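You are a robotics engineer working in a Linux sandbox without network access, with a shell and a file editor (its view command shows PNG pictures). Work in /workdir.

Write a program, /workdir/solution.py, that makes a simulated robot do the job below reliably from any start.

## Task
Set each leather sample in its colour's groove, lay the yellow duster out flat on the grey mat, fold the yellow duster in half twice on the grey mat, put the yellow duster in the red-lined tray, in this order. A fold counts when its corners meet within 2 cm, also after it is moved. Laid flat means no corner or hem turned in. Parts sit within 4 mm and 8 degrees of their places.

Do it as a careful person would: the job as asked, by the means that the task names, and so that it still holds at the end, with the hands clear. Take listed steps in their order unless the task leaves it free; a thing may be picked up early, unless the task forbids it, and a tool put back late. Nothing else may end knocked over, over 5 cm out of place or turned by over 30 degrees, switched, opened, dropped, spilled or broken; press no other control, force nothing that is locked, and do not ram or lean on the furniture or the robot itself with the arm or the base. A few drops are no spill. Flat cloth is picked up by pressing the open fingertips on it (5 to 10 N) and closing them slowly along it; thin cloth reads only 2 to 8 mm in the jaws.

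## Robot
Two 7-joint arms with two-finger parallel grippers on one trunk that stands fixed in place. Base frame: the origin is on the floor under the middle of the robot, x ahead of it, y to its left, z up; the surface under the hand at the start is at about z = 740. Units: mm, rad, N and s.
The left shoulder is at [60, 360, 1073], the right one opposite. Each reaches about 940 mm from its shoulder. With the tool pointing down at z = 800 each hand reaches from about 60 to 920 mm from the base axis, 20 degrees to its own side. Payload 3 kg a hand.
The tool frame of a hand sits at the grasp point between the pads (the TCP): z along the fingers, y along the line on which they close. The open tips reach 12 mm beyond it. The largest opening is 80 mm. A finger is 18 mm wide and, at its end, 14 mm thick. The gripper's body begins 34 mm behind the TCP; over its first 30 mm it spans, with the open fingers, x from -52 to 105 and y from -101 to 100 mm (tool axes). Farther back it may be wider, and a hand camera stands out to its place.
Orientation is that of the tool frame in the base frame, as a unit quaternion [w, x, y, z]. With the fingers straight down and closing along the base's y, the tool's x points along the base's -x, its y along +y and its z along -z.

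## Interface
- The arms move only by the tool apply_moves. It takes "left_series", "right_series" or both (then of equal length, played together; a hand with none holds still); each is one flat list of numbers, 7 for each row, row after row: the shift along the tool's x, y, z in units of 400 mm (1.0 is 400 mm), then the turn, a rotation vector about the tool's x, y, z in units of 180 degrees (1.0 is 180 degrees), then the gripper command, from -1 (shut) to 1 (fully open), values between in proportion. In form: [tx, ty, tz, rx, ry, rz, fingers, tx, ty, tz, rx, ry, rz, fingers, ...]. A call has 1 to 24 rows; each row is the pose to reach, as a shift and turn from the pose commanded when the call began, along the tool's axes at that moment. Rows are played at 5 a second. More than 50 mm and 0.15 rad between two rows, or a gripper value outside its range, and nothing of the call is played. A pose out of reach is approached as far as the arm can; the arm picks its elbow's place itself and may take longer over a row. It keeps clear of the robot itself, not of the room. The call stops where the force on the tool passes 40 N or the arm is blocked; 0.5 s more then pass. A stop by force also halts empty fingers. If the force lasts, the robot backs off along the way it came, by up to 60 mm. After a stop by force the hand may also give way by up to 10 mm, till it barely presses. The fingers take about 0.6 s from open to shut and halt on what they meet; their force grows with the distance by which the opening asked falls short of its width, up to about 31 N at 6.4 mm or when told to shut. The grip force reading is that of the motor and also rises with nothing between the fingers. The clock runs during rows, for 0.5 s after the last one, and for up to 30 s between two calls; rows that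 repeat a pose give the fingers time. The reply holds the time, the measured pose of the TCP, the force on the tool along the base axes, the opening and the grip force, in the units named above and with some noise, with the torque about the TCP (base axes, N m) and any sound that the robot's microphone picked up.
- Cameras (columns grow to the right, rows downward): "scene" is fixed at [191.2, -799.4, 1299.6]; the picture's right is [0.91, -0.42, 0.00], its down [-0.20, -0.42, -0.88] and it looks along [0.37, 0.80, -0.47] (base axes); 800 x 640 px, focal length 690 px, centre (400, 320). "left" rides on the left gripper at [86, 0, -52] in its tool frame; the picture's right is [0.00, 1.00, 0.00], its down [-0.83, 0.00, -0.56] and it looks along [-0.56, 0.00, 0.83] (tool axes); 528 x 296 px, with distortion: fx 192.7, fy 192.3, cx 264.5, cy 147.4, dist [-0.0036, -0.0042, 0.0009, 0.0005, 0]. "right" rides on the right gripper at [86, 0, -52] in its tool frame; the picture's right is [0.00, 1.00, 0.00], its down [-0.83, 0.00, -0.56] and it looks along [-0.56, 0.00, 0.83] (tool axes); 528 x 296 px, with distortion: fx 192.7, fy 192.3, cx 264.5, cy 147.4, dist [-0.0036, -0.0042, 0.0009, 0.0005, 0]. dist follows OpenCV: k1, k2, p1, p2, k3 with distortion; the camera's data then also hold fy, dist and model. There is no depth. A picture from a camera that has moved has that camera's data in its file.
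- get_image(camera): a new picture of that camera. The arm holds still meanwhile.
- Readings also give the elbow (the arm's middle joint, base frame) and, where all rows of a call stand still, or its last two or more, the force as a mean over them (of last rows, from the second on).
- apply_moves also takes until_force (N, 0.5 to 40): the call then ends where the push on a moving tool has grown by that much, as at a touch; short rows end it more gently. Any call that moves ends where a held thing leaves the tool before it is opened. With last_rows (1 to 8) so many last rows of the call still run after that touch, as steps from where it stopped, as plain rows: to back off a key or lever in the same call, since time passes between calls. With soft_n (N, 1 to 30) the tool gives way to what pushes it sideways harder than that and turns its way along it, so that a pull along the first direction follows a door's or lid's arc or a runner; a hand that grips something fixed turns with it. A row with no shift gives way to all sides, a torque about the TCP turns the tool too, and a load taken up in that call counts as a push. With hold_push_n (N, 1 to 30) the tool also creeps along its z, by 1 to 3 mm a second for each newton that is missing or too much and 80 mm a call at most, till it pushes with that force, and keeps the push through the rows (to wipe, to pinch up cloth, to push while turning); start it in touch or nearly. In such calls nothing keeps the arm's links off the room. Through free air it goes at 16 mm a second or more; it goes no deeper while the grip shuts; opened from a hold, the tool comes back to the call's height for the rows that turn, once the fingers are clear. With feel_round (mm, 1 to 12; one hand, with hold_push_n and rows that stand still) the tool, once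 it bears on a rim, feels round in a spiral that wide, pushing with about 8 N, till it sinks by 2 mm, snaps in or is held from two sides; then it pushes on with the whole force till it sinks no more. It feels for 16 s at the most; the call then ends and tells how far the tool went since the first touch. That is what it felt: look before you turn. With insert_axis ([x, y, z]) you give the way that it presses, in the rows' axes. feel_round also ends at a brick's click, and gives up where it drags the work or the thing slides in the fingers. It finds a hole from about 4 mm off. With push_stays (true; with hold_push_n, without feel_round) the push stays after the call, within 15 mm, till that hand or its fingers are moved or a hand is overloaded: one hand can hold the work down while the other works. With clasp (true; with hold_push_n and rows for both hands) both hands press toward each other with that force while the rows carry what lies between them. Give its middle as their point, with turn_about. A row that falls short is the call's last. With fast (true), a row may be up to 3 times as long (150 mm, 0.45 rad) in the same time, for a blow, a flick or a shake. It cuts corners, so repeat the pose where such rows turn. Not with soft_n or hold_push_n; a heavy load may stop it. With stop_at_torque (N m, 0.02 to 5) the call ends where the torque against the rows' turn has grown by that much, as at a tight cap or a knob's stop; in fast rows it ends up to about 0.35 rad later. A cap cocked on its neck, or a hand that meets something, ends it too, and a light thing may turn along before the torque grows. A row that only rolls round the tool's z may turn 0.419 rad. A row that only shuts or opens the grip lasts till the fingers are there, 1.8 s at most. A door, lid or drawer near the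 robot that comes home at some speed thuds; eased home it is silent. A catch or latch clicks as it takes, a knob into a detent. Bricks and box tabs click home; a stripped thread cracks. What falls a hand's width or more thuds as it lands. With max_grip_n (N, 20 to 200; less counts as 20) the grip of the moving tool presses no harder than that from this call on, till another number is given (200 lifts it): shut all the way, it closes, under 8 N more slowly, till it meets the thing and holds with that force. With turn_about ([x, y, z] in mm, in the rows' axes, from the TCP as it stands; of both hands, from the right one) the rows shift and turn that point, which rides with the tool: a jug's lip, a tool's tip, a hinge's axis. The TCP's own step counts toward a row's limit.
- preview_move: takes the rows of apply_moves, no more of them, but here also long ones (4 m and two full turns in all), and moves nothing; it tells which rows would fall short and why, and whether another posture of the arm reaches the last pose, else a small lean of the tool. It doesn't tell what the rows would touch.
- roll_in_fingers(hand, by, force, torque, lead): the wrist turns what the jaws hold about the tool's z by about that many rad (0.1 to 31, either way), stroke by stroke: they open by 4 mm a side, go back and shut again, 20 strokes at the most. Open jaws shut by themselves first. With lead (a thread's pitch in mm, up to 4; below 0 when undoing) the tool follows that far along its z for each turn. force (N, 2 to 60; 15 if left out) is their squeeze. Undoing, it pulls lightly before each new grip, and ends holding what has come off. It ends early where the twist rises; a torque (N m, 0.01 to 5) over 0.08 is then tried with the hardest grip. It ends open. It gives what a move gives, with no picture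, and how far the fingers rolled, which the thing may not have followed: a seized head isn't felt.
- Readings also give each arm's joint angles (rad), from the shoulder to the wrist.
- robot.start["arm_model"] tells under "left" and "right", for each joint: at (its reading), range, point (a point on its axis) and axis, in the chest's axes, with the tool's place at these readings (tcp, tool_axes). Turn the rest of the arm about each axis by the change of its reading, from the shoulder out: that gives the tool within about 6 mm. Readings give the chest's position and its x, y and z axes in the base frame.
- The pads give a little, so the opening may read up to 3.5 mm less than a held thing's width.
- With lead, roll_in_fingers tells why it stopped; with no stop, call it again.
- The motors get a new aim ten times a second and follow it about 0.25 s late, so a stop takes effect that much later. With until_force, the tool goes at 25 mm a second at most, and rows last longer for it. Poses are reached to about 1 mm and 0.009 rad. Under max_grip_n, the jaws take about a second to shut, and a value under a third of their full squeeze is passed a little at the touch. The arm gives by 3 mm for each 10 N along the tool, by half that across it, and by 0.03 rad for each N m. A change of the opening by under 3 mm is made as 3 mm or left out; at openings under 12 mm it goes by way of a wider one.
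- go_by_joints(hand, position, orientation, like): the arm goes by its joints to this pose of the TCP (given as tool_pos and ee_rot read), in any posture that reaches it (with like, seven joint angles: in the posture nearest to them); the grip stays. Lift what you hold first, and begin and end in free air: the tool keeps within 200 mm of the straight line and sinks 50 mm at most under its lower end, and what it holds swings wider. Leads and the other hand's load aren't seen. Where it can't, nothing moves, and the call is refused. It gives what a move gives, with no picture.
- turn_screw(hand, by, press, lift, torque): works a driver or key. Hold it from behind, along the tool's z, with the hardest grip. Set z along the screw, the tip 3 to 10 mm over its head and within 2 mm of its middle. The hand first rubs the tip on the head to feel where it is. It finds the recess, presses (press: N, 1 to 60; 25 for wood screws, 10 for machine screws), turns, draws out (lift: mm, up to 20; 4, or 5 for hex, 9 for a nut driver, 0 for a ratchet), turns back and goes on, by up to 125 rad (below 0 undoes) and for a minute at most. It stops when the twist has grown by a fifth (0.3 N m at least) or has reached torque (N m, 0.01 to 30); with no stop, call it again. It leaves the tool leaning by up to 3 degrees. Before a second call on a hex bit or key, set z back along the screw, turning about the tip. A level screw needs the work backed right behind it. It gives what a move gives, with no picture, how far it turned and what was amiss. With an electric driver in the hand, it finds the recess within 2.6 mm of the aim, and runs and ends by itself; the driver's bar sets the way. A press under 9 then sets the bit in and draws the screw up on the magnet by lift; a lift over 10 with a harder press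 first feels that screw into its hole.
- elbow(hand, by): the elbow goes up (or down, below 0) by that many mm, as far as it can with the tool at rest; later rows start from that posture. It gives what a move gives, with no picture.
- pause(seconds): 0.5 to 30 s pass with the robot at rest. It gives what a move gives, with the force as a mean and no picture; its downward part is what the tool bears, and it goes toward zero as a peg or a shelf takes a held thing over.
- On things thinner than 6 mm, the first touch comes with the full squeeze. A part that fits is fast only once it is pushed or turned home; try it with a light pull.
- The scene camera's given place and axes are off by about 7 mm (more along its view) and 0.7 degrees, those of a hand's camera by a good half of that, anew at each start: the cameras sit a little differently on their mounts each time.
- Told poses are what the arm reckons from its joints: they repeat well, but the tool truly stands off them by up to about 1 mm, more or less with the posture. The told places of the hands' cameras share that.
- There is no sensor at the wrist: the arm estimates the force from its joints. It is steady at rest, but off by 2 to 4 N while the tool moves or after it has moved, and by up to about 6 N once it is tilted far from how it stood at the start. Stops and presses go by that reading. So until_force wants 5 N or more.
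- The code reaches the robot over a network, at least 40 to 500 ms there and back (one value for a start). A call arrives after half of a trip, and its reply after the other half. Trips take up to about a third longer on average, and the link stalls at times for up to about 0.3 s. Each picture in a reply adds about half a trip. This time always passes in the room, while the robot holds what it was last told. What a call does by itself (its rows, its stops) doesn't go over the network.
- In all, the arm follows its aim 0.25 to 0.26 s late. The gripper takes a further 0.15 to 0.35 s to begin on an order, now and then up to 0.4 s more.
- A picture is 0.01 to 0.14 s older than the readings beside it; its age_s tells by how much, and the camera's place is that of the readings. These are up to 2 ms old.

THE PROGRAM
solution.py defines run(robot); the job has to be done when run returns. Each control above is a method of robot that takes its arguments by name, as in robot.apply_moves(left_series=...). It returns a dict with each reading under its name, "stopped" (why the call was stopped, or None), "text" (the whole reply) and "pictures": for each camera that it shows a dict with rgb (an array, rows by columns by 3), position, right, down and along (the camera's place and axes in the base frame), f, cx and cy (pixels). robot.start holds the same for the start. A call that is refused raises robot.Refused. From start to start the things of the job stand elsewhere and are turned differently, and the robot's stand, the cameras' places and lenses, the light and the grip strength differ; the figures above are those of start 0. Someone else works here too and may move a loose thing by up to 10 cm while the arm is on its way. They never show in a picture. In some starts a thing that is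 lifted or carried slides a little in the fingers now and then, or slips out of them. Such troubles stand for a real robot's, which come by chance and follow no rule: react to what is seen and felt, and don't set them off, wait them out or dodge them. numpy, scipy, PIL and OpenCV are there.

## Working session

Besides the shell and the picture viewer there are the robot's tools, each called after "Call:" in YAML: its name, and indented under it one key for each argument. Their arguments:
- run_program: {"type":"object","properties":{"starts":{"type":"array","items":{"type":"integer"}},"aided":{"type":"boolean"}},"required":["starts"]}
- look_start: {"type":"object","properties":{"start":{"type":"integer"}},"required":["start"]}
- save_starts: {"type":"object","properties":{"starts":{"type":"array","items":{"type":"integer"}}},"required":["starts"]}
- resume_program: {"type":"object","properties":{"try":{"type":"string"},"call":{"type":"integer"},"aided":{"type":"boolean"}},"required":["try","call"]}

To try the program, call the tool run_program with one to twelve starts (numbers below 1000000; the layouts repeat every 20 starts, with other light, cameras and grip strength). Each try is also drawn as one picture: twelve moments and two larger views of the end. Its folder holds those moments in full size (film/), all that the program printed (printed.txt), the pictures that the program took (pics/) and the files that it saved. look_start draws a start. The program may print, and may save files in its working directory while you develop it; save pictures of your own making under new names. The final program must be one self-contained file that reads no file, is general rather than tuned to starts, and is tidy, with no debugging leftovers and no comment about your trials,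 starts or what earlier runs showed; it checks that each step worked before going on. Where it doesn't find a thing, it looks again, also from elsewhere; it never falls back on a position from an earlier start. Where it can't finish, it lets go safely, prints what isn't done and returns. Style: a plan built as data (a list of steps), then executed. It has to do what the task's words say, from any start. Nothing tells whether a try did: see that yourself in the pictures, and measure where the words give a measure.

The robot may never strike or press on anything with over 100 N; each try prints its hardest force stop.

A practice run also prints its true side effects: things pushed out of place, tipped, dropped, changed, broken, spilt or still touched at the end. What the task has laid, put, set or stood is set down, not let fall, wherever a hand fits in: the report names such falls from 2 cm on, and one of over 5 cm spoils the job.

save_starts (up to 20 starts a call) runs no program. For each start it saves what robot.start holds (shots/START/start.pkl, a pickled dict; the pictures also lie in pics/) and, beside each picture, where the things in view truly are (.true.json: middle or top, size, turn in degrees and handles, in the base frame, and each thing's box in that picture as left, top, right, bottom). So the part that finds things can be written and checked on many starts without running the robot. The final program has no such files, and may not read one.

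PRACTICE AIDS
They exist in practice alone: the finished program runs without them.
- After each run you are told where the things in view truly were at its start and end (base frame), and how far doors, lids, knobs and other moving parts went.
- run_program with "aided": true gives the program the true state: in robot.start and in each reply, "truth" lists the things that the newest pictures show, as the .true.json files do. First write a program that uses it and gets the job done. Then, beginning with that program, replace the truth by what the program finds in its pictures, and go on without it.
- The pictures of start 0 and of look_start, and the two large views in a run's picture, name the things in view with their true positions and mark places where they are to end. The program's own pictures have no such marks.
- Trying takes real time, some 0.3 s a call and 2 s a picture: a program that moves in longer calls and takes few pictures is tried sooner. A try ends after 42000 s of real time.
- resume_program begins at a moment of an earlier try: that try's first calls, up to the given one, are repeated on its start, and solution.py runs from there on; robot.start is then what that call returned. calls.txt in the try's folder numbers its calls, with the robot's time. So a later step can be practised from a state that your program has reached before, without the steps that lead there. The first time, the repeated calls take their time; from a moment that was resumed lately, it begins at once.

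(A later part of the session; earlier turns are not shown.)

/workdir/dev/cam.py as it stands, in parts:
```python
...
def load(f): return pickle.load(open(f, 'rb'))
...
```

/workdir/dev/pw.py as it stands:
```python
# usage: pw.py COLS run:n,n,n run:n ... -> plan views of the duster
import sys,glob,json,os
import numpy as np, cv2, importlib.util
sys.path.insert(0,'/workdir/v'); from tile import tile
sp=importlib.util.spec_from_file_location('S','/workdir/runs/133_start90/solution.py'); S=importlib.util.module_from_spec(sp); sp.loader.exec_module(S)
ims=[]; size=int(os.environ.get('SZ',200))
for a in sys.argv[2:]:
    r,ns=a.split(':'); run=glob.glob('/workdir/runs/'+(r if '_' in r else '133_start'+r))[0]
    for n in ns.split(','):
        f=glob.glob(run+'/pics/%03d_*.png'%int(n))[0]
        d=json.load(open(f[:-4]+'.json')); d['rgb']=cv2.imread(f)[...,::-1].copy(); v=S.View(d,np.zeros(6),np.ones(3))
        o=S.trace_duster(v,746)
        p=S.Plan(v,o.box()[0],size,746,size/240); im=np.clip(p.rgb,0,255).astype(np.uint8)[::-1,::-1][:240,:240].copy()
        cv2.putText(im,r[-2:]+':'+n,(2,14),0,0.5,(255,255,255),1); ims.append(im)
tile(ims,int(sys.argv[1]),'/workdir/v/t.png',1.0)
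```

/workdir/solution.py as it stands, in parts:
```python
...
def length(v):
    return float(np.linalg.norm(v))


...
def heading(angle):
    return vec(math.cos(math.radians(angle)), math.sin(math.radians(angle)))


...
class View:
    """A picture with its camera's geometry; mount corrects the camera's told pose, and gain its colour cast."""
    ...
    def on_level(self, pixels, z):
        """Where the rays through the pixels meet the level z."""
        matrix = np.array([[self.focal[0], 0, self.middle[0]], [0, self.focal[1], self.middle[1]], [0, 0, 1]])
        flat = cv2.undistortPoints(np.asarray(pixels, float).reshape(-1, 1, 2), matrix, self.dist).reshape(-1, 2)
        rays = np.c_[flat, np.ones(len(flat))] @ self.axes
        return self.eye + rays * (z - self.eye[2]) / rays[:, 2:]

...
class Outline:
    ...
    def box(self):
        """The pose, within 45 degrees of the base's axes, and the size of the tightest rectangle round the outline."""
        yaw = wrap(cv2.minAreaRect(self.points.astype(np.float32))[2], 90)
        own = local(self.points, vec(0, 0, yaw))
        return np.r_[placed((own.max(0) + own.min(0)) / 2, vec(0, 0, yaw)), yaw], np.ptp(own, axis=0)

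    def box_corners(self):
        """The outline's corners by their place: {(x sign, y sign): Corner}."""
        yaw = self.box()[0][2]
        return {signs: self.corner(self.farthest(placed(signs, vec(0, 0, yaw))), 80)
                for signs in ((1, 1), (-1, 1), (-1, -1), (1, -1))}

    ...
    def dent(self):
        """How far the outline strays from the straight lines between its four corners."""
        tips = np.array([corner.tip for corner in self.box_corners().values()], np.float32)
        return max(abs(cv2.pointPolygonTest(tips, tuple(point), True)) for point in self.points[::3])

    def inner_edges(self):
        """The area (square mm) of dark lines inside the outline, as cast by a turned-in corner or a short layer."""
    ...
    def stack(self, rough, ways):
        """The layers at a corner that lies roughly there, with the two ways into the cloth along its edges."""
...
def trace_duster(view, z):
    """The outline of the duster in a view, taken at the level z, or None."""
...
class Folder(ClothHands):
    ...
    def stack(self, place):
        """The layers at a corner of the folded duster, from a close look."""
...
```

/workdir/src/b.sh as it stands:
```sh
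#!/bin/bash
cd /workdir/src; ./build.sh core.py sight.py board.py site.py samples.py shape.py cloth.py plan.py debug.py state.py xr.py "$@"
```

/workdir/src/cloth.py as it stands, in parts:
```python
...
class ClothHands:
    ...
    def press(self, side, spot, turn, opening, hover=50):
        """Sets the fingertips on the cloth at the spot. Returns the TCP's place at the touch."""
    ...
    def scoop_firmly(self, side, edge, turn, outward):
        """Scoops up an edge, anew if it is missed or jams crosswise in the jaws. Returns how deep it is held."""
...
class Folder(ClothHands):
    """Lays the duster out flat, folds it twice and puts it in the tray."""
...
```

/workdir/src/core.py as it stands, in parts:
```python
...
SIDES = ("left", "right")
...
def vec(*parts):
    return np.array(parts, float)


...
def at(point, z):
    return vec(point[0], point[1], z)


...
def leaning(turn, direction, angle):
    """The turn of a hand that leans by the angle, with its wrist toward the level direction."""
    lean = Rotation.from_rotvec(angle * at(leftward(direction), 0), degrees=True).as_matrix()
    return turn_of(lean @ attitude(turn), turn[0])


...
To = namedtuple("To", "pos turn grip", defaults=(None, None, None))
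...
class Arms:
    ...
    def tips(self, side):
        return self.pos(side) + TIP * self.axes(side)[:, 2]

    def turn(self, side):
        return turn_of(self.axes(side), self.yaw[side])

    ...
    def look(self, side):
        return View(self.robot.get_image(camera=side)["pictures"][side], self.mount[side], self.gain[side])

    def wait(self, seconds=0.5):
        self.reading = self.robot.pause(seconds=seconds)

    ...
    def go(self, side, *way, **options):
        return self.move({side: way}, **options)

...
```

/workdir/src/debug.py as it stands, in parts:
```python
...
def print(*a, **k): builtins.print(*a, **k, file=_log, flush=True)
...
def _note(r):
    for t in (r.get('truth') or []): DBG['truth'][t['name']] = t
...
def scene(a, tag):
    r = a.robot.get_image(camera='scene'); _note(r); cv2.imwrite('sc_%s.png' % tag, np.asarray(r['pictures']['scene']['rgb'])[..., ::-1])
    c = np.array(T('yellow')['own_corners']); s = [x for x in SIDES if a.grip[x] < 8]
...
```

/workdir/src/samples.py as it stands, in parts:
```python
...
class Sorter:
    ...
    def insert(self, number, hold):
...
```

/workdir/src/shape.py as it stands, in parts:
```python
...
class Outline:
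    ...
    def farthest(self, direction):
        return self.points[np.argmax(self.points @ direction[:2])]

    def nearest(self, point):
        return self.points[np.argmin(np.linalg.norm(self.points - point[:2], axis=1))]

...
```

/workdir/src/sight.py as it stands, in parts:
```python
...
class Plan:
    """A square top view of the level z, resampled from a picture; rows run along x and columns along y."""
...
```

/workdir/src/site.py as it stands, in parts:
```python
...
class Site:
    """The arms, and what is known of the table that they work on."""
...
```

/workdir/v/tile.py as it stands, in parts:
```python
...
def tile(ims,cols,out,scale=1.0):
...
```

View /workdir/v/t.png

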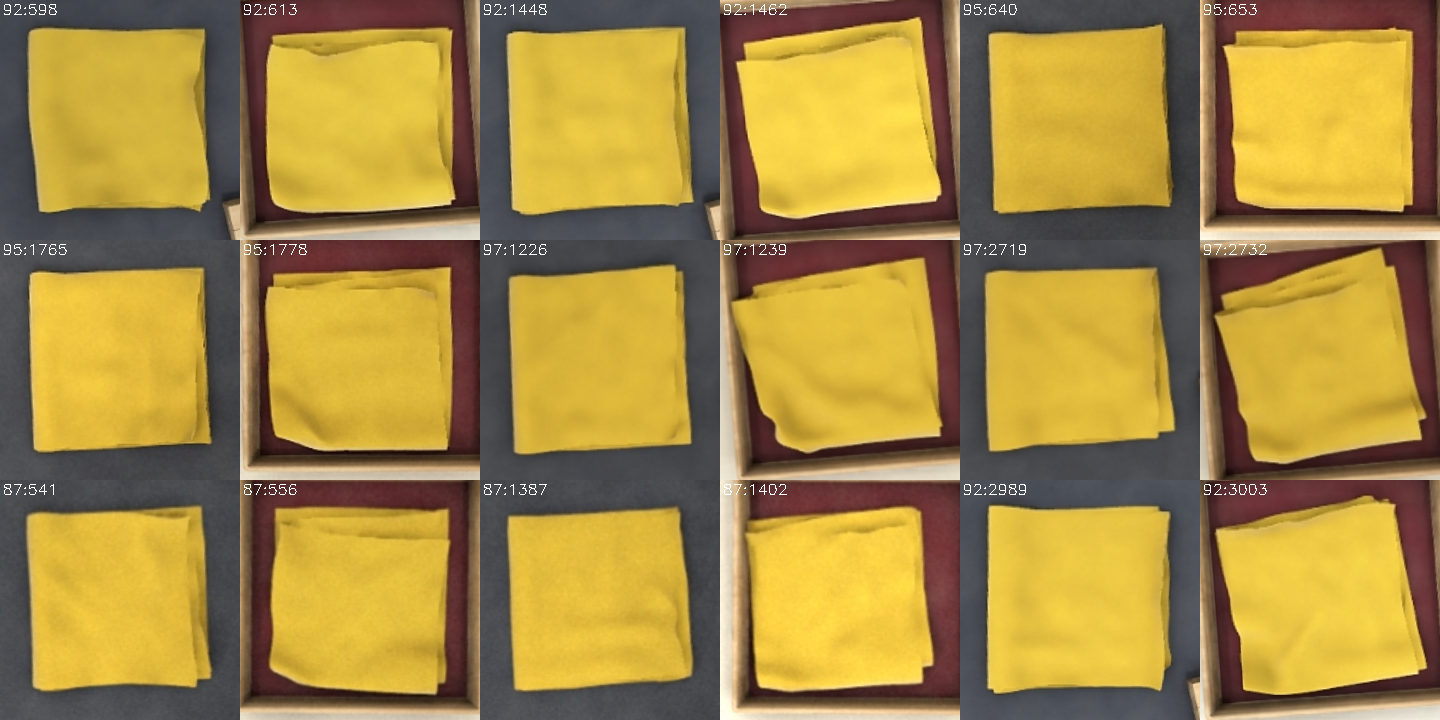

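```bash
cd /workdir && cat > dev/cyc.py <<'E'
# usage: cyc.py RUNGLOB -> per second fold: measures on the mat and in the tray
import sys,glob,json,os
import numpy as np, cv2, importlib.util
sp=importlib.util.spec_from_file_location('S','/workdir/runs/133_start90/solution.py'); S=importlib.util.module_from_spec(sp); sp.loader.exec_module(S)
def views(run,side='left'):
    for f in sorted(glob.glob(run+f'/pics/*_{side}.png'),key=lambda f:int(os.path.basename(f).split('_')[0])):
        n=int(os.path.basename(f).split('_')[0])
        d=json.load(open(f[:-4]+'.json'))
        if n<100 or d['position'][2]>1050 or d['position'][2]<870 or abs(d['right'][1]-1)>0.02: continue
        d['rgb']=cv2.imread(f)[...,::-1].copy()
        yield n,S.View(d,np.zeros(6),np.ones(3))
for run in sorted(sum([glob.glob('/workdir/runs/'+a) for a in sys.argv[1:]],[])):
    o=None; ben=None; first=False
    for n,v in views(run):
        if v.eye[2]>930: o=S.trace_duster(v,744); first=True; continue
        if o is None or not first: continue
        first=False; c=S.trace_duster(v,747)
        if c is None: continue
        mid=v.on_level([[264,110]],744)[0][:2]; bc=o.box_corners(); place=min(bc,key=lambda p:S.length(bc[p].tip-mid))
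        tip,yaw=bc[place].tip,o.box()[0][2]; ways=-np.array(place)[:,None]*[S.heading(yaw),S.heading(yaw+90)]
        st=c.stack(tip,ways)
        if o.cover>0.4: ben=st.tip; s1=st.setbacks; w1=o.box()[1]; continue
        if place==(-1,-1): print('\n',run[-2:],n,'f1 s',s1,'| size',(o.box()[1]-(w1[0],w1[1]/2)).round(),'set',st.setbacks,'over',(ben-st.tip).round(),end=' ')
        else: print('=> size',(o.box()[1][::-1]-(w1[0],w1[1]/2)).round(),'set',st.setbacks[::-1],end=' ')
E
python3 dev/cyc.py '133_*' '127_*' | sed -E 's/ +/ /g; s/\. / /g; s/\.\]/]/g'
```

```text
 60 396 f1 s [0 0] | size [5 2] set [6 0] over [ 2 20] 
 60 578 f1 s [0 0] | size [4 1] set [9.5 0 ] over [-1 15] 
 60 732 f1 s [0 0] | size [ 5 12] set [18.5 0 ] over [-2 37] 
 60 955 f1 s [0 0] | size [4 4] set [8.5 8.5] over [-1 8] => size [6 5] set [10 7] 
 61 378 f1 s [0 0] | size [ 1 -1] set [0 8.5] over [2 0] => size [2 0] set [ 0 11] 
 62 464 f1 s [0 0] | size [ 7 -1] set [0 6] over [6 2] => size [ 5 -0] set [0 7] 
 63 369 f1 s [0 0] | size [7 2] set [0 4.5] over [1 7] => size [4 5] set [0 8.5] 
 64 363 f1 s [0 0] | size [3 3] set [6.5 0 ] over [-2 3] => size [6 4] set [ 7.5 11 ] 
 65 417 f1 s [0 0] | size [6 2] set [0 7] over [-1 4] => size [4 3] set [0 8.5] 
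 66 969 f1 s [0 0] | size [ 1 -1] set [ 0 11] over [-2 4] 
 66 1755 f1 s [0 0] | size [ 1 -1] set [ 6.5 17 ] over [-2 1] 
 68 377 f1 s [0 0] | size [ 8 -2] set [0 4] over [ 1 -0] => size [3 0] set [0 9] 
 86 421 f1 s [0 0] | size [2 1] set [5 0] over [-2 5] => size [0 4] set [0 5.5] 
 87 531 f1 s [0 0] | size [3 1] set [ 0 12.5] over [4 0] 
 87 1378 f1 s [0 0] | size [1 3] set [0 8.5] over [-1 2] 
 87 1635 f1 s [0 0] | size [ 4 -2] set [0 0] over [3 3] => size [3 1] set [0 6.5] 
 90 532 f1 s [0 0] | size [10 -3] set [0 6.5] over [11 -0] 
 90 701 f1 s [0 0] | size [6 0] set [6.5 0 ] over [-0 10] 
 90 976 f1 s [0 0] | size [3 1] set [0 0] over [-1 6] => size [5 3] set [0 7] 
 91 418 f1 s [0 0] | size [6 2] set [0 0] over [ 2 11] 
 91 651 f1 s [0 5] | size [ 4 11] set [ 0 22] over [-3 17] 
 91 1844 f1 s [0 0] | size [6 0] set [8 6] over [-3 7] => size [7 2] set [9.5 5 ] 
 92 589 f1 s [0 0] | size [ 2 -3] set [0 0] over [ 3 -0] => size [5 0] set [13 14] 
 92 1439 f1 s [0 0] | size [ 1 -2] set [ 0 11] over [-2 2] 
 92 2980 f1 s [0 0] | size [7 2] set [0 7] over [3 6] => size [4 2] set [ 0 10] 
 93 392 f1 s [0 0] | size [6 4] set [9.5 8 ] over [-2 11] 
 93 596 f1 s [0 0] | size [5 3] set [0 7.5] over [2 5] => size [6 3] set [ 0 11.5] 
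 94 833 f1 s [0 0] | size [2 1] set [0 5.5] over [1 1] => size [2 2] set [0 7] 
 95 426 f1 s [0 0] | size [ 0 17] set [32 31.5] over [-2 38] 
 95 631 f1 s [0 0] | size [ 0 -1] set [0 6] over [-1 3] => size [6 2] set [ 7.5 13 ] 
 95 1756 f1 s [0 0] | size [-0 -4] set [ 0 13.5] over [ 1 -0] 
 95 2428 f1 s [0 0] | size [ 6 -0] set [0 0] over [4 9] => size [2 2] set [0 0] 
 96 401 f1 s [0 0] | size [ 4 -1] set [ 9.5 11.5] over [1 1] 
 96 796 f1 s [0 0] | size [5 6] set [ 0 10.5] over [ 4 10] => size [3 5] set [ 0 11.5] 
 97 494 f1 s [0 0] | size [ 1 10] set [0 0] over [-1 26] 
 97 916 f1 s [0 0] | size [12 -2] set [18 7] over [-2 11] 
 97 1215 f1 s [0 0] | size [ 4 -1] set [ 0 11.5] over [-1 2] => size [19 -0] set [21 15] 
 97 1479 f1 s [0 0] | size [13 1] set [0 0] over [-1 9] 
 97 2470 f1 s [0 0] | size [6 7] set [0 0] over [7 6] 
 97 2710 f1 s [0 0] | size [3 5] set [ 0 13] over [-3 8] 
 97 2902 f1 s [0 0] | size [3 2] set [0 7] over [2 2] => size [4 3] set [ 0 11] 
 98 392 f1 s [0 0] | size [5 2] set [0 0] over [5 2] => size [5 3] set [ 0 10.5] 
 99 454 f1 s [0 0] | size [4 6] set [0 0] over [2 8] => size [1 1] set [0 0] 
```

```bash
cd /workdir && cat > dev/bt.py <<'E'
import sys,glob,json,os
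import numpy as np, cv2, importlib.util
sp=importlib.util.spec_from_file_location('S','/workdir/runs/133_start90/solution.py'); S=importlib.util.module_from_spec(sp); sp.loader.exec_module(S)
for a in sys.argv[1:]:
    run='/workdir/runs/'+a; last=None; print(a)
    for f in sorted(glob.glob(run+f'/pics/*_right.png'),key=lambda f:int(os.path.basename(f).split('_')[0])):
        n=int(os.path.basename(f).split('_')[0]); d=json.load(open(f[:-4]+'.json'))
        if not 950<d['position'][2]<975: continue
        d['rgb']=cv2.imread(f)[...,::-1].copy(); v=S.View(d,np.zeros(6),np.ones(3))
        print(n,np.round(d['position'][:2]),end=' ')
    print()
E
python3 dev/bt.py 133_start97 133_start92 133_start86 133_start93; python3 dev/pw.py 5 91:367,408,572,603,642,757,797,965,1003,1404
```

```text
133_start97
46 [ 457. -206.] 74 [ 456. -207.] 97 [ 456. -207.] 118 [ 456. -206.] 152 [ 456. -207.] 183 [ 456. -207.] 213 [ 455. -207.] 242 [ 455. -206.] 248 [ 455. -207.] 252 [ 453. -239.] 2939 [ 451. -242.] 
133_start92
47 [ 356. -153.] 77 [ 359. -150.] 99 [ 358. -152.] 122 [ 358. -151.] 142 [ 358. -151.] 161 [ 358. -150.] 180 [ 357. -153.] 199 [ 359. -153.] 206 [ 359. -152.] 210 [ 354. -188.] 3016 [ 356. -188.] 
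133_start86
46 [ 345. -316.] 74 [ 345. -315.] 95 [ 345. -315.] 116 [ 343. -311.] 137 [ 343. -311.] 156 [ 343. -311.] 176 [ 344. -311.] 218 [ 345. -308.] 225 [ 344. -310.] 458 [ 338. -334.] 
133_start93
46 [ 353. -281.] 77 [ 351. -280.] 97 [ 351. -279.] 121 [ 350. -279.] 144 [ 350. -279.] 163 [ 350. -279.] 184 [ 351. -280.] 215 [ 350. -280.] 221 [ 350. -279.] 634 [ 352. -290.] 
```

View /workdir/runs/133_start97/film.png

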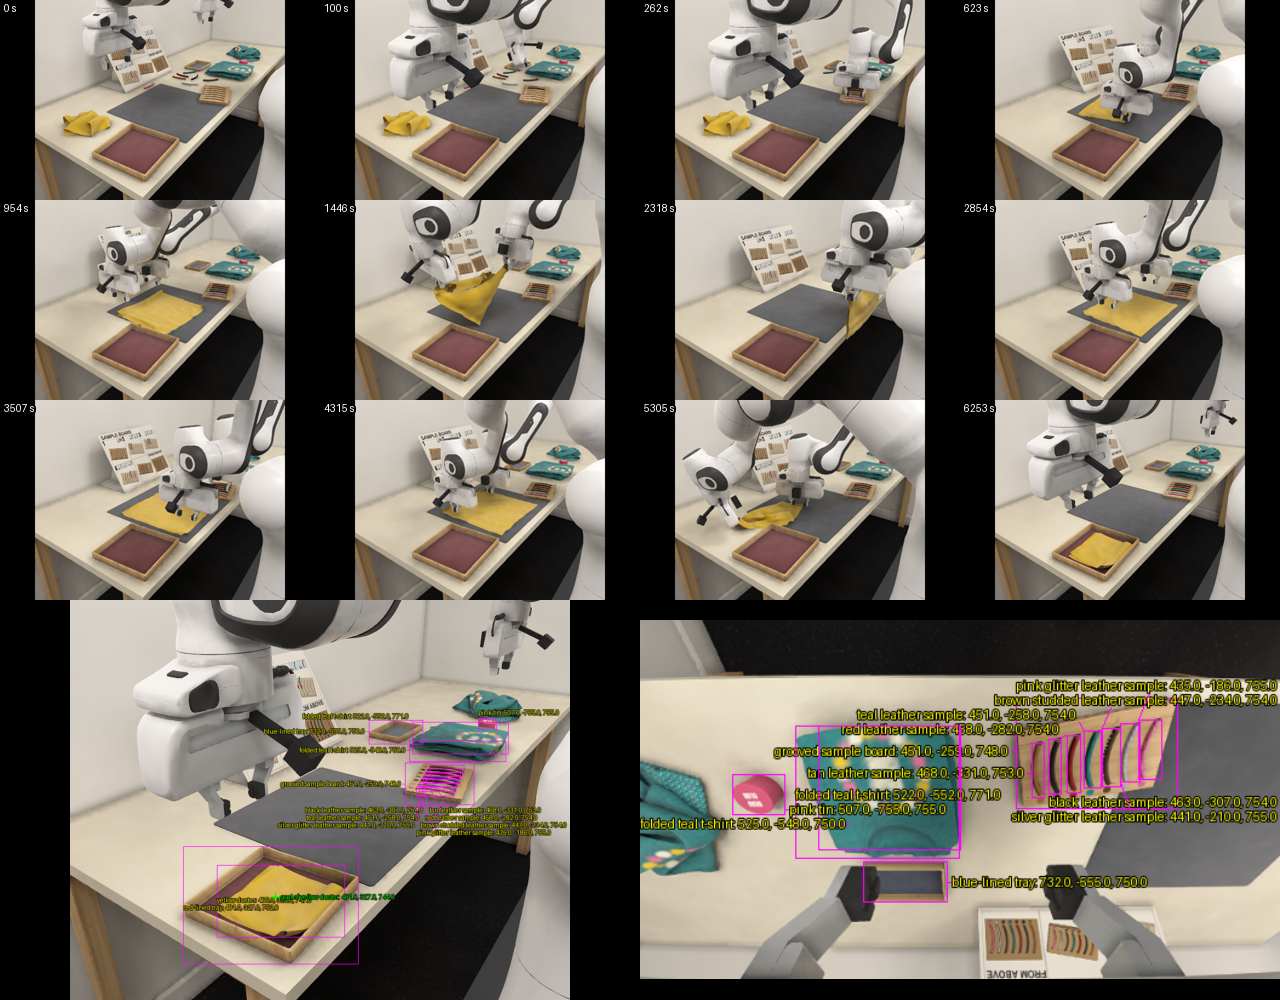

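```bash
cd /workdir/runs/133_start91 && for f in $(ls pics | grep json | awk -F_ '$1>=549 && $1<=625'); do echo $f $(cut -c1-130 pics/$f); done; sed -n '536,582p' calls.txt | awk '{printf "%s:%s%s ", $1,$2,($4=="apply_moves"?"":"-"$4)}'; grep -n "" ../../src/x31.py | head -60; cat /workdir/src/state.py | cut -c1-200; ls /workdir/dev
```

```text
549_left.json {"position": [503.4, -42.2, 1170.6], "right": [-0.0043, 1.0, -0.0018], "down": [0.981, 0.0045, 0.1941], "along": [0.1941, -0.0009,
572_left.json {"position": [514.1, -40.5, 999.8], "right": [-0.0036, 1.0, 0.0034], "down": [0.9816, 0.0029, 0.191], "along": [0.191, 0.0041, -0.
574_left.json {"position": [450.0, -183.3, 889.8], "right": [-0.005, 1.0, 0.0021], "down": [0.9812, 0.0045, 0.1929], "along": [0.1929, 0.003, -0
576_left.json {"position": [446.4, 100.0, 889.1], "right": [-0.0055, 1.0, -0.0019], "down": [0.9808, 0.0058, 0.1947], "along": [0.1947, -0.0009,
588_right.json {"position": [696.1, 93.8, 849.4], "right": [0.0107, -0.9999, 0.0028], "down": [-0.5824, -0.004, 0.8129], "along": [-0.8129, -0.01
603_left.json {"position": [508.2, -41.0, 998.1], "right": [0.0032, 1.0, 0.009], "down": [0.9821, -0.0048, 0.1881], "along": [0.1881, 0.0082, -0
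605_left.json {"position": [450.1, -183.9, 890.0], "right": [-0.0016, 1.0, -0.0044], "down": [0.9814, 0.0023, 0.192], "along": [0.192, -0.0039,
607_left.json {"position": [440.1, 80.2, 888.7], "right": [-0.0105, 0.9999, -0.001], "down": [0.9801, 0.0105, 0.1983], "along": [0.1983, 0.0011,
620_right.json {"position": [688.5, 96.3, 850.2], "right": [0.0247, -0.9997, 0.0004], "down": [-0.5827, -0.014, 0.8127], "along": [-0.8124, -0.02
536:1054.8 537:1056.8 538:1058.8 539:1059.6 540:1061.5 541:1062.3 542:1066.3-go_by_joints 543:1069.7-go_by_joints 544:1070.4 545:1073.6 546:1073.7-get_image 547:1075.6 548:1075.6-get_image 549:1078.1 550:1078.2-get_image 551:1079.3 552:1081.2-go_by_joints 553:1081.9 554:1083.5 555:1085.8 556:1088.1 557:1090.3 558:1091.3 559:1092.5 560:1096.4 561:1099.5 562:1101.0 563:1101.1-get_image 564:1102.2 565:1103.2 566:1105.7 567:1108.1 568:1111.0 569:1112.0 570:1115.0 571:1118.0 572:1120.1 573:1122.0 574:1122.9 575:1125.2 576:1126.3 577:1128.5 578:1132.5 579:1134.6 580:1135.9 581:1139.1 582:1142.1 1:class Enough(Exception): pass
2:VAR = {'n': 0}
3:def fold_first(self):
4:        site, outline, lane = self.site, self.handle(), self.lane()
5:        v = VAR['n'] % 3; VAR['n'] += 1; print('V%d' % v, end=' ')
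6:        corners = outline.box_corners()
7:        middles = {side: outline.nearest((corners[1, sign].tip + corners[-1, sign].tip) / 2) for side, sign in HANDS}
8:        along = unit(middles["left"] - middles["right"])
9:        turns = {side: (bearing(along) - 90 - sign * 90, 0, 0) for side, sign in HANDS}
10:        self.arms.move({side: [To(at(middles[side], site.table + 90), turns[side], 46)] for side in SIDES})
11:        for side, sign in HANDS:
12:            self.catch(side, middles[side] - 18 * sign * along + 5 * leftward(along), turns[side], -sign * along, 46)
13:        span, end = self.between_hands()[1] - 1, np.clip(self.EASY_REACH - lane[0], -40, 60)
14:        start = max(end - 260, self.NEAR_LIMIT - lane[0])
15:        def sn(tag):
16:            scene(self.arms, '%d_%s' % (VAR['n'], tag)); fr = self.between_hands()[0]
17:            c = np.array(T('yellow')['own_corners'])[DBG['order']]
18:            print('\n  ', tag, ' '.join('%s %d,%d,%d' % (n, *local(p, fr), p[2] - 742) for n, p in zip(('B2', 'T2', 'T1', 'B1'), c)), end=' ')
19:        top, path = ((165, ((start, 164), (start + 10, 142), (start + 140, 40), (end, 23))),
20:                     (185, ((start, 170), (start + 55, 135), (start + 160, 40), (end, 23))),
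21:                     (165, ((start, 164), (start + 10, 142), (start + 140, 40), (end, 23))))[v]
22:        self.raise_and_carry(lane, start, top, span)
23:        sn('a')
24:        if v < 2:
25:            self.both(*(self.pair(lane, x, z, span) for x, z in path[:2]), step=15); sn('b')
26:            self.both(self.pair(lane, *(np.array(path[1]) + path[2]) / 2, span), step=15); sn('c')
27:            path = path[2:]
28:        self.both(*(self.pair(lane, x, z, span) for x, z in path), step=15); sn('d')
29:        self.wipe_off(lane, end, span, 38, 28)
30:        tell(self, 'laid'); scene(self.arms, '%d_e' % VAR['n'])
31:        self.both(*(self.pair(lane, x, z, span - 4, 0) for x, z in ((end - 10, 50), (end - 30, 21), (end - 150, 20), (end - 150, 60))),
32:                  step=12)
33:        self.spot, self.folds, self.meeting = placed(vec(end - 55, 0), lane), 1, (-1, -1)
34:Folder.fold_first = fold_first
35:def run(robot):
36:  try:
37:    _note(robot.start); pickle.dump(robot.start['pictures']['scene']['position'], open('scene.pos', 'wb'))
38:    site = Site(robot); fo = Folder(site); so = Sorter(site)
39:    _sp = fo.spread
40:    def spread():
41:        if site.arms.reading['time_s'] > 700 or VAR['n'] >= 3: raise Enough()
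42:        _sp()
43:    fo.spread = spread
44:    plan = build_plan(site, so, fo)
45:    if execute(plan[:1]): return
46:    so.check_board()
47:    if site.mat[0] < 490 and site.mat[1] > -70:
48:        print('UNDONE' if execute(plan[1:9]) else 'DONE', site.arms.reading['time_s']); dbg_board(); site.stand_back(); return
49:    execute(plan[8:9])
50:    while 1:
51:        execute(plan[9:11]); fo.spread()
52:  except Enough: pass
53:  except Exception as e: print(traceback.format_exc()[-400:])
54:  print(round(_time.time() - _T0))
CALS = [{'left': ([-4.485250335096839, 0.6553618994669987, 1.084410813251037, 0.0003390517718990612, -0.044591664167423536, -0.018926712127822376], [1.0676267518549052, 1.02356311902586, 0.92050199911
L.py
M031.pkl
bt.py
build.sh
cal.py
cam.py
cn.py
col.pkl
cyc.py
e1.py
e10.py
e11.py
e12.py
e13.py
e14.py
e15.py
e16.py
e17.py
e18.py
e19.py
e2.py
e20.py
e21.py
e22.py
e3.py
e4.py
e5.py
e6.py
e7.py
e8.py
e9.py
ed.py
fin.py
gap.py
hs.sh
hv.py
hz.py
lay.py
lib0.py
pg.py
pv.py
pw.py
rg.py
rs.py
sc.py
sv.py
t1.py
t10.py
t11.py
t12.py
t13.py
t14.py
t15.py
t16.py
t17.py
t18.py
t19.py
t2.py
t20.py
t21.py
t22.py
t23.py
t24.py
t25.py
t26.py
t27.py
t28.py
t29.py
t3.py
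t30.py
t31.py
t32.py
t33.py
t34.py
t35.py
t36.py
t37.py
t38.py
t39.py
t4.py
t40.py
t41.py
t42.py
t43.py
t44.py
t45.py
t46.py
t5.py
t6.py
t7.py
t8.py
t9.py
tr.py
um.py
uv.py
zz.py
```

```bash
cd /workdir && python3 - <<'E'
import cv2,glob,json,sys,numpy as np
sys.path.insert(0,'v'); from tile import tile
ims=[]
for run in sorted(glob.glob('runs/133_*')):
  for f in sorted(glob.glob(run+'/pics/*.json'),key=lambda f:int(f.split('/')[-1].split('_')[0])):
    d=json.load(open(f))
    if d['along'][0]<-0.78 and 840<d['position'][2]<860:
        print(run[-2:],f.split('/')[-1][:-5],np.round(d['position'][:2]),'%.1f'%np.degrees(np.arctan2(-d['along'][1],-d['along'][0])),end=' | ')
        if run.endswith('91'):
            im=cv2.imread(f[:-4]+'png')[...,::-1].copy(); cv2.putText(im,f.split('/')[-1],(2,14),0,0.5,(255,0,255),1); ims.append(im)
  print()
tile(ims,3,'v/t.png',1.0)
E
```

```text
86 387_right [654.  63.] 0.1 | 
87 482_left [652. 139.] 0.9 | 87 1302_left [650. 140.] 1.9 | 87 1336_left [637. 149.] 2.9 | 87 1603_left [651. 140.] 1.2 | 
90 482_left [636. 148.] 1.0 | 90 668_left [655. 138.] -0.7 | 90 944_left [655. 138.] -0.0 | 
91 384_right [695.  92.] -0.3 | 91 588_right [696.  94.] 0.7 | 91 620_right [688.  96.] 1.4 | 91 773_right [696.  96.] 0.2 | 91 981_right [694.  95.] 0.7 | 91 1381_right [697.  92.] 0.2 | 91 1814_right [695.  96.] 0.4 | 
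92 541_left [656. 219.] -0.2 | 92 943_left [653. 216.] 0.1 | 92 1205_left [652. 220.] 0.7 | 92 1408_left [652. 222.] 0.6 | 92 1712_left [654. 218.] 0.1 | 92 1883_left [656. 220.] -0.4 | 92 2048_left [653. 219.] 0.4 | 92 2702_left [654. 217.] -0.6 | 92 2949_left [653. 218.] -0.3 | 
93 356_right [652. 122.] 0.6 | 93 541_right [652. 121.] -0.1 | 
94 792_right [697.  51.] 0.5 | 
95 377_right [695.  48.] 0.6 | 95 587_right [696.  48.] -0.3 | 95 1196_right [695.  46.] 0.0 | 95 1725_right [686.  57.] 2.2 | 95 2229_right [696.  50.] 0.3 | 95 2386_right [696.  45.] -0.0 | 
96 369_right [692.  87.] -0.2 | 96 765_right [694.  96.] 0.5 | 
97 452_left [694. 170.] 0.6 | 97 889_left [688. 175.] 4.2 | 97 1035_left [694. 173.] 1.3 | 97 1184_left [696. 168.] 0.5 | 97 1446_left [694. 180.] 1.5 | 97 2438_left [698. 171.] 1.6 | 97 2679_left [695. 168.] 0.4 | 97 2872_left [696. 171.] 1.1 | 
98 358_right [696.  92.] 0.2 | 
99 422_left [695. 186.] 0.6 | 
```

View /workdir/v/t.png

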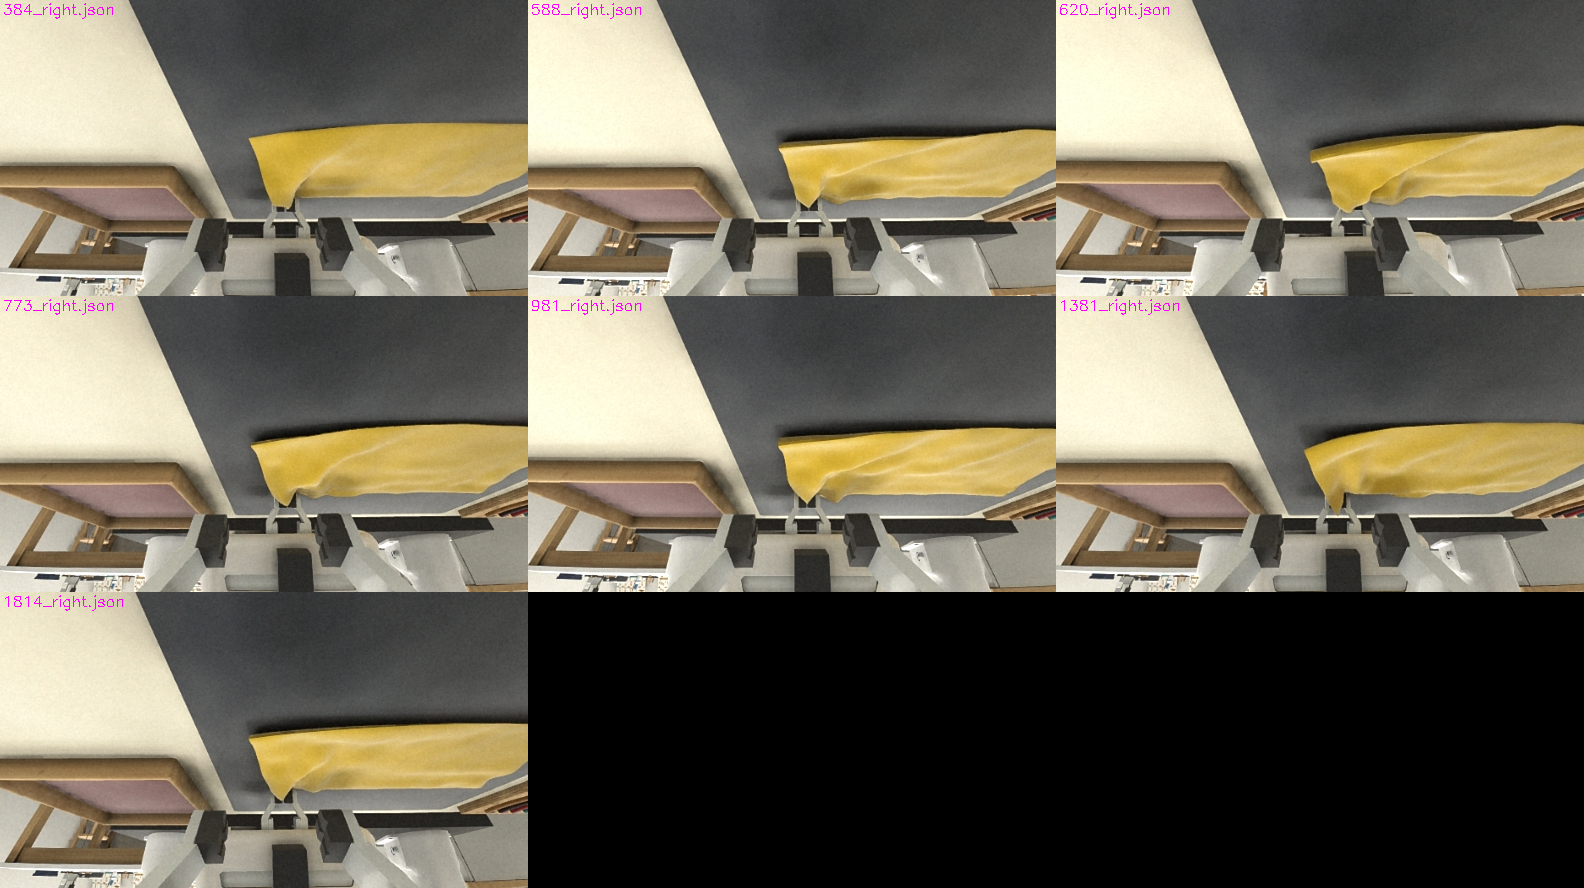

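```bash
cd /workdir/src && cat > x34.py <<'E'
def st(a, tag):
    scene(a, tag)
    for s in SIDES: print(tag, s[0], a.tips(s).round(), a.turn(s).round(), a.reading[s + '_joint angles'], a.reading[s + '_elbow'], a.reading[s + '_ft_force'])
    pickle.dump({k: v for k, v in a.reading.items() if k not in ('pictures', 'truth')}, open('rd_%s.state' % tag, 'wb'))
def run(robot):
  try:
    _note(robot.start)
    site = Site(robot); fo = Folder(site); a = site.arms
    site.mat = vec(517, -40, 0); site.contact = {'left': 754.1, 'right': 754.1}; site.board = vec(393, -357, -93); site.tray = vec(418, 291, 0)
    ahead, onward = vec(1, 0), vec(0, -1)
    a.wait(); st(a, 'a')
    drawn = trace_duster(a.look('right'), 744)
    e = drawn.nearest(drawn.farthest(ahead - onward) - 19 * ahead - 4 * onward); print(e)
    a.go('right', To(at(e + 4 * ahead + 14 * onward, 785))); st(a, 'b')
    try: fo.scoop_firmly('right', e, (180, -20, 0), -onward)
    except Hitch as h: print(h)
    st(a, 'c')
  except Exception as e: print(traceback.format_exc()[-400:])
E
./b.sh x34.py
```

```text
built
```

Call:
resume_program:
  try: "133_start91"
  call: 562
  aided: true

```text
start 91: the program ran to its end; ended at 1114 s after 11 calls; force stops 4, the hardest at 52 N; side effects: duster is still touched; picture: runs/134_start91/film.png
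truly, at the start (base frame, mm): grooved sample board middle [393.0, -357.0, 746.0], turned -93.0 degrees; tan leather sample middle [653.0, -246.0, 747.0], turned 10.0 degrees; black leather sample middle [545.0, -410.0, 745.0], turned -144.0 degrees; red leather sample middle [682.0, -372.0, 745.0], turned 88.0 degrees; teal leather sample middle [573.0, -249.0, 746.0], turned -123.0 degrees; brown studded leather sample middle [655.0, -444.0, 745.0], turned -78.0 degrees; silver glitter leather sample middle [602.0, -327.0, 745.0], turned -103.0 degrees; pink glitter leather sample middle [742.0, -276.0, 745.0], turned 170.0 degrees; yellow duster middle [680.0, 304.0, 756.0], its own corners [[787.0, 344.0, 741.0], [781.0, 276.0, 757.0], [591.0, 284.0, 741.0], [663.0, 390.0, 742.0]], 27% lying open; grey mat top [517.0, -40.0, 742.0], turned 90.0 degrees; cloth tray top [418.0, 291.0, 744.0], turned -90.0 degrees; red-lined tray middle [418.0, 291.0, 752.0], turned -90.0 degrees
truly, at the end (base frame, mm): grooved sample board middle [392.0, -356.0, 746.0], turned -93.0 degrees; tan leather sample middle [396.0, -281.0, 753.0], turned -93.0 degrees; black leather sample middle [395.0, -306.0, 753.0], turned -93.0 degrees; red leather sample middle [393.0, -331.0, 753.0], turned -93.0 degrees; teal leather sample middle [392.0, -356.0, 753.0], turned -94.0 degrees; brown studded leather sample middle [391.0, -381.0, 753.0], turned -94.0 degrees; silver glitter leather sample middle [390.0, -406.0, 753.0], turned -94.0 degrees; pink glitter leather sample middle [387.0, -431.0, 753.0], turned -93.0 degrees; yellow duster middle [503.0, -48.0, 748.0], its own corners [[440.0, -192.0, 743.0], [438.0, -184.0, 746.0], [436.0, 56.0, 744.0], [438.0, 55.0, 747.0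]], 42% lying open; grey mat top [517.0, -40.0, 742.0], turned 90.0 degrees; red-lined tray middle [418.0, 291.0, 752.0], turned -90.0 degrees
```

```bash
cd /workdir; cat runs/134_start91/log.txt | cut -c1-400; python3 - <<'E'
import cv2,sys
sys.path.insert(0,'v'); from tile import tile
tile([cv2.imread(f'runs/134_start91/sc_{t}.png')[...,::-1][0:480,50:650].copy() for t in 'ac'],2,'v/t.png',1.0)
E
```

```text
a l [452.  56. 750.] [  1. -20.   0.] [1.155, 0.569, -0.546, 2.419, -0.915, -0.059, 1.665] [191.9, 166.9, 1301.1] [1.7, -1.3, 1.5]
a r [585.  94. 819.] [181. -20.  -0.] [0.419, 0.97, 0.358, 1.22, -0.091, 1.269, -2.456] [325.9, -210.2, 1188.0] [-0.5, -0.2, 2.1]
[517.7 100.3]
b l [452.  55. 750.] [  1. -20.   0.] [1.155, 0.569, -0.546, 2.419, -0.915, -0.059, 1.665] [191.9, 166.9, 1301.1] [1.7, -1.3, 1.5]
b r [518.  87. 773.] [181. -20.   0.] [0.401, 0.873, 0.382, 1.557, -0.089, 1.031, -2.414] [316.0, -218.1, 1217.0] [-0.2, 2.6, -0.2]
w1.9 c l [452.  56. 750.] [  1. -20.   0.] [1.155, 0.569, -0.546, 2.419, -0.913, -0.059, 1.665] [191.9, 166.9, 1301.1] [-1.2, 0.6, 0.4]
c r [517.  66. 754.] [178. -20.   6.] [0.192, 0.995, 0.637, 1.541, -0.424, 1.114, -2.192] [345.9, -254.0, 1189.2] [-0.7, 1.3, 0.6]
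```

View /workdir/v/t.png

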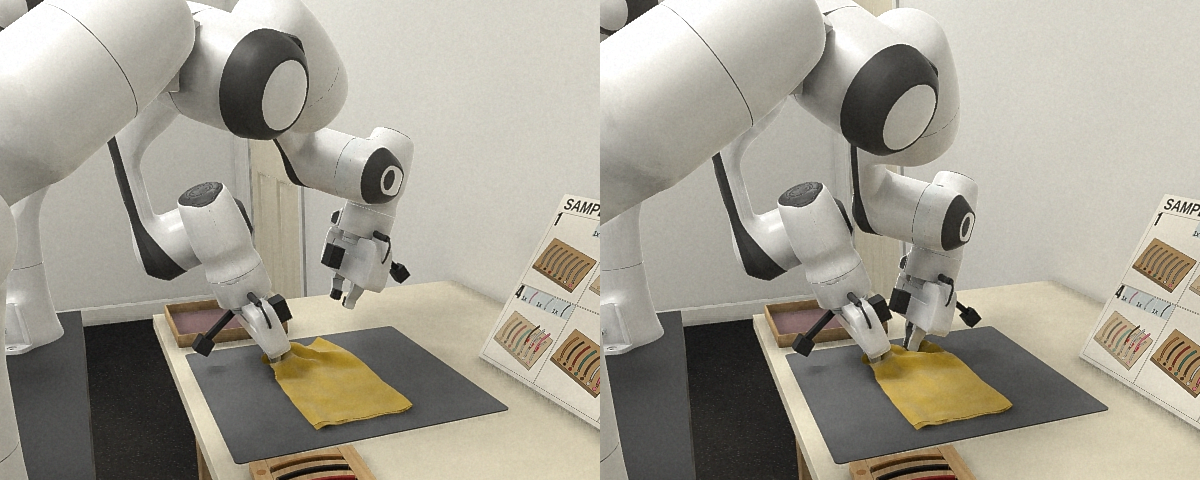

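```bash
cd /workdir && cat > dev/dr.py <<'E'
import sys,glob,json,os
import numpy as np, cv2, importlib.util
sp=importlib.util.spec_from_file_location('S','/workdir/runs/133_start90/solution.py'); S=importlib.util.module_from_spec(sp); sp.loader.exec_module(S)
rows=[]
for run in sorted(sum([glob.glob('/workdir/runs/'+a) for a in sys.argv[1:]],[])):
    fs=sorted(glob.glob(run+'/pics/*.json'),key=lambda f:int(os.path.basename(f).split('_')[0])); ds=[json.load(open(f)) for f in fs]
    def V(i): d=dict(ds[i]); d['rgb']=cv2.imread(fs[i][:-4]+'png')[...,::-1].copy(); return S.View(d,np.zeros(6),np.ones(3))
    sv=[i for i,d in enumerate(ds) if 985<d['position'][2]<1010 and 'left' in fs[i]]
    for i,d in enumerate(ds):
        if d['along'][0]<-0.78 and 840<d['position'][2]<860:
            o=S.trace_duster(V(max(j for j in sv if j<i)),744); c=o.box_corners(); yaw=o.box()[0][2]; ahead,onward=S.heading(yaw),S.heading(yaw-90)
            dr=S.trace_duster(V(i),744); tip=dr.farthest(ahead-onward); e=dr.nearest(tip-19*ahead-4*onward)
            nx=[j for j in sv if j>i][:1]
            if not nx: continue
            r=S.trace_duster(V(nx[0]),744)
            rows.append(((e-c[1,1].tip)@ahead,'%s %s tip %s e %s -> %dx%d r%d d%.0f'%(run[-2:],os.path.basename(fs[i])[:6],(tip-c[1,1].tip).round(),(e-c[1,1].tip).round(),*(r.box()[1]-o.box()[1]*(1,.5)),r.inner_edges(),r.dent())))
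for r in sorted(rows): print(r[1])
E
python3 dev/dr.py '133_*' '127_*' | sed -E 's/ +/ /g; s/\. / /g; s/\.\]/]/g'
```

```text
91 588_ri tip [-86 -62] e [-105 -48] -> -1x143 r0 d7
87 1302_l tip [-63 -84] e [-81 -81] -> -2x143 r0 d7
97 889_le tip [ -48 -101] e [-67 -97] -> 11x-1 r0 d5
95 1196_r tip [-49 -81] e [-66 -74] -> -2x74 r782 d38
91 1381_r tip [-46 7] e [-65 8] -> 4x2 r990 d4
60 547_le tip [-45 -8] e [-64 -6] -> 4x1 r18 d8
95 2229_r tip [-44 -53] e [-63 -51] -> 2x8 r28 d16
66 495_ri tip [-46 -3] e [-64 -5] -> 1x3 r273 d4
62 415_le tip [-58 -53] e [-71 -40] -> 3x0 r1193 d6
91 620_ri tip [-44 2] e [-61 3] -> 4x10 r98 d5
87 482_le tip [-40 5] e [-59 5] -> 1x1 r367 d3
96 765_ri tip [-38 5] e [-57 4] -> 5x6 r0 d8
66 1724_r tip [-39 -3] e [-56 -5] -> 1x-1 r32 d2
92 943_le tip [-34 -21] e [-55 -13] -> 0x6 r566 d16
92 1408_l tip [-37 -79] e [-55 -72] -> 0x-1 r0 d2
91 1814_r tip [-32 9] e [-52 5] -> 6x0 r0 d4
92 1712_l tip [-35 3] e [-51 -1] -> -7x7 r1135 d5
90 668_le tip [-36 -91] e [-52 -82] -> 6x0 r0 d6
60 701_le tip [-30 -6] e [-50 -4] -> 5x9 r7 d6
90 944_le tip [-31 6] e [-49 4] -> 3x0 r0 d2
60 922_le tip [-35 -2] e [-49 -5] -> 4x4 r0 d4
87 1603_l tip [-29 9] e [-48 6] -> 5x0 r0 d5
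95 1725_r tip [-30 -1] e [-48 -1] -> 0x-3 r0 d2
95 377_ri tip [-29 1] e [-47 -4] -> 1x15 r857 d7
95 587_ri tip [-30 3] e [-47 0] -> 0x0 r0 d2
65 384_le tip [-27 7] e [-46 3] -> 5x2 r0 d5
63 336_le tip [-28 17] e [-45 14] -> 6x1 r0 d3
95 2386_r tip [-27 2] e [-45 -3] -> 4x1 r0 d6
91 981_ri tip [-32 7] e [-44 6] -> 5x-3 r726 d4
68 344_le tip [-25 -3] e [-44 -8] -> 7x-2 r0 d3
96 369_ri tip [-25 4] e [-44 4] -> 4x0 r0 d5
64 331_ri tip [-26 -3] e [-44 -5] -> 2x3 r0 d4
60 363_le tip [-23 -4] e [-43 -8] -> 3x2 r0 d4
99 422_le tip [-25 4] e [-42 2] -> 3x7 r0 d9
97 1184_l tip [-23 -1] e [-42 -3] -> 3x-1 r0 d4
91 384_ri tip [-24 7] e [-41 5] -> 6x1 r0 d4
92 1205_l tip [-20 -0] e [-40 -4] -> 0x2 r236 d4
94 792_ri tip [-19 -2] e [-39 -3] -> 1x0 r0 d3
92 2702_l tip [-20 0] e [-38 -4] -> 5x-3 r1544 d6
66 1452_r tip [-19 -6] e [-38 -8] -> 2x2 r804 d6
92 2048_l tip [-19 1] e [-37 -4] -> 3x28 r1074 d18
92 2949_l tip [-19 2] e [-36 1] -> 6x1 r0 d3
86 387_ri tip [-18 17] e [-35 17] -> 2x0 r0 d2
97 1446_l tip [-17 -5] e [-35 -7] -> 12x1 r42 d7
87 1336_l tip [-16 4] e [-35 4] -> 1x2 r0 d2
98 358_ri tip [-16 9] e [-35 7] -> 5x1 r0 d3
66 927_ri tip [-15 -2] e [-34 -3] -> 0x-2 r0 d3
66 731_ri tip [-14 -2] e [-33 -4] -> 4x4 r168 d5
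93 356_ri tip [-14 -2] e [-33 -6] -> 4x2 r0 d7
97 1035_l tip [-15 -3] e [-32 -3] -> 1x2 r313 d3
92 1883_l tip [-13 3] e [-32 0] -> 6x4 r1904 d16
61 346_le tip [-13 -0] e [-32 -3] -> 1x0 r0 d4
91 773_ri tip [ -13 -134] e [ -30 -127] -> 9x-11 r928 d32
97 2438_l tip [-12 -1] e [-29 -4] -> 5x7 r0 d7
93 541_ri tip [-6 -1] e [-25 -3] -> 4x2 r0 d4
90 482_le tip [-6 2] e [-23 4] -> 7x-4 r1021 d5
97 2679_l tip [-4 -1] e [-21 -3] -> 3x4 r0 d3
97 452_le tip [-4 1] e [-21 -1] -> 2x12 r361 d8
97 2872_l tip [-3 -2] e [-20 -2] -> 3x2 r0 d4
92 541_le tip [ -5 -100] e [-19 -89] -> 2x-1 r1112 d4
```

```bash
cd /workdir/src && cat > x35.py <<'E'
def run(robot):
  try:
    _note(robot.start)
    site = Site(robot); fo = Folder(site); a = site.arms
    site.mat = vec(517, -40, 0); site.contact = {'left': 754.1, 'right': 754.1}; site.board = vec(393, -357, -93); site.tray = vec(418, 291, 0)
    ahead, onward = vec(1, 0), vec(0, -1)
    for p in ((585, 94, 830), (600, 94, 920), (590, 94, 1000), (630, 20, 960), (585, 94, 830)):
        a.go('right', To(vec(*p))); v = a.look('right')
        print(p, v.eye.round(), [(z, trace_duster(v, z).farthest(ahead - onward).round()) for z in (744, 754, 764, 774, 784)])
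        pl = Plan(v, vec(520, 40), 240, 764, 0.6); cv2.imwrite('pl_%d.png' % p[2], np.clip(pl.rgb, 0, 255).astype(np.uint8)[::-1, ::-1, ::-1])
    e = vec(548, 98)
    a.go('right', To(at(e + 4 * ahead + 14 * onward, 795))); scene(a, 'a')
    fo.press('right', e + 14 * onward, leaning((180, -20, 0), -onward, 2.2), 44, 30); scene(a, 'b')
    v = a.look('right'); cv2.imwrite('pl_x.png', v.rgb[..., ::-1])
  except Exception as e: print(traceback.format_exc()[-400:])
E
./b.sh x35.py
```

```text
built
```

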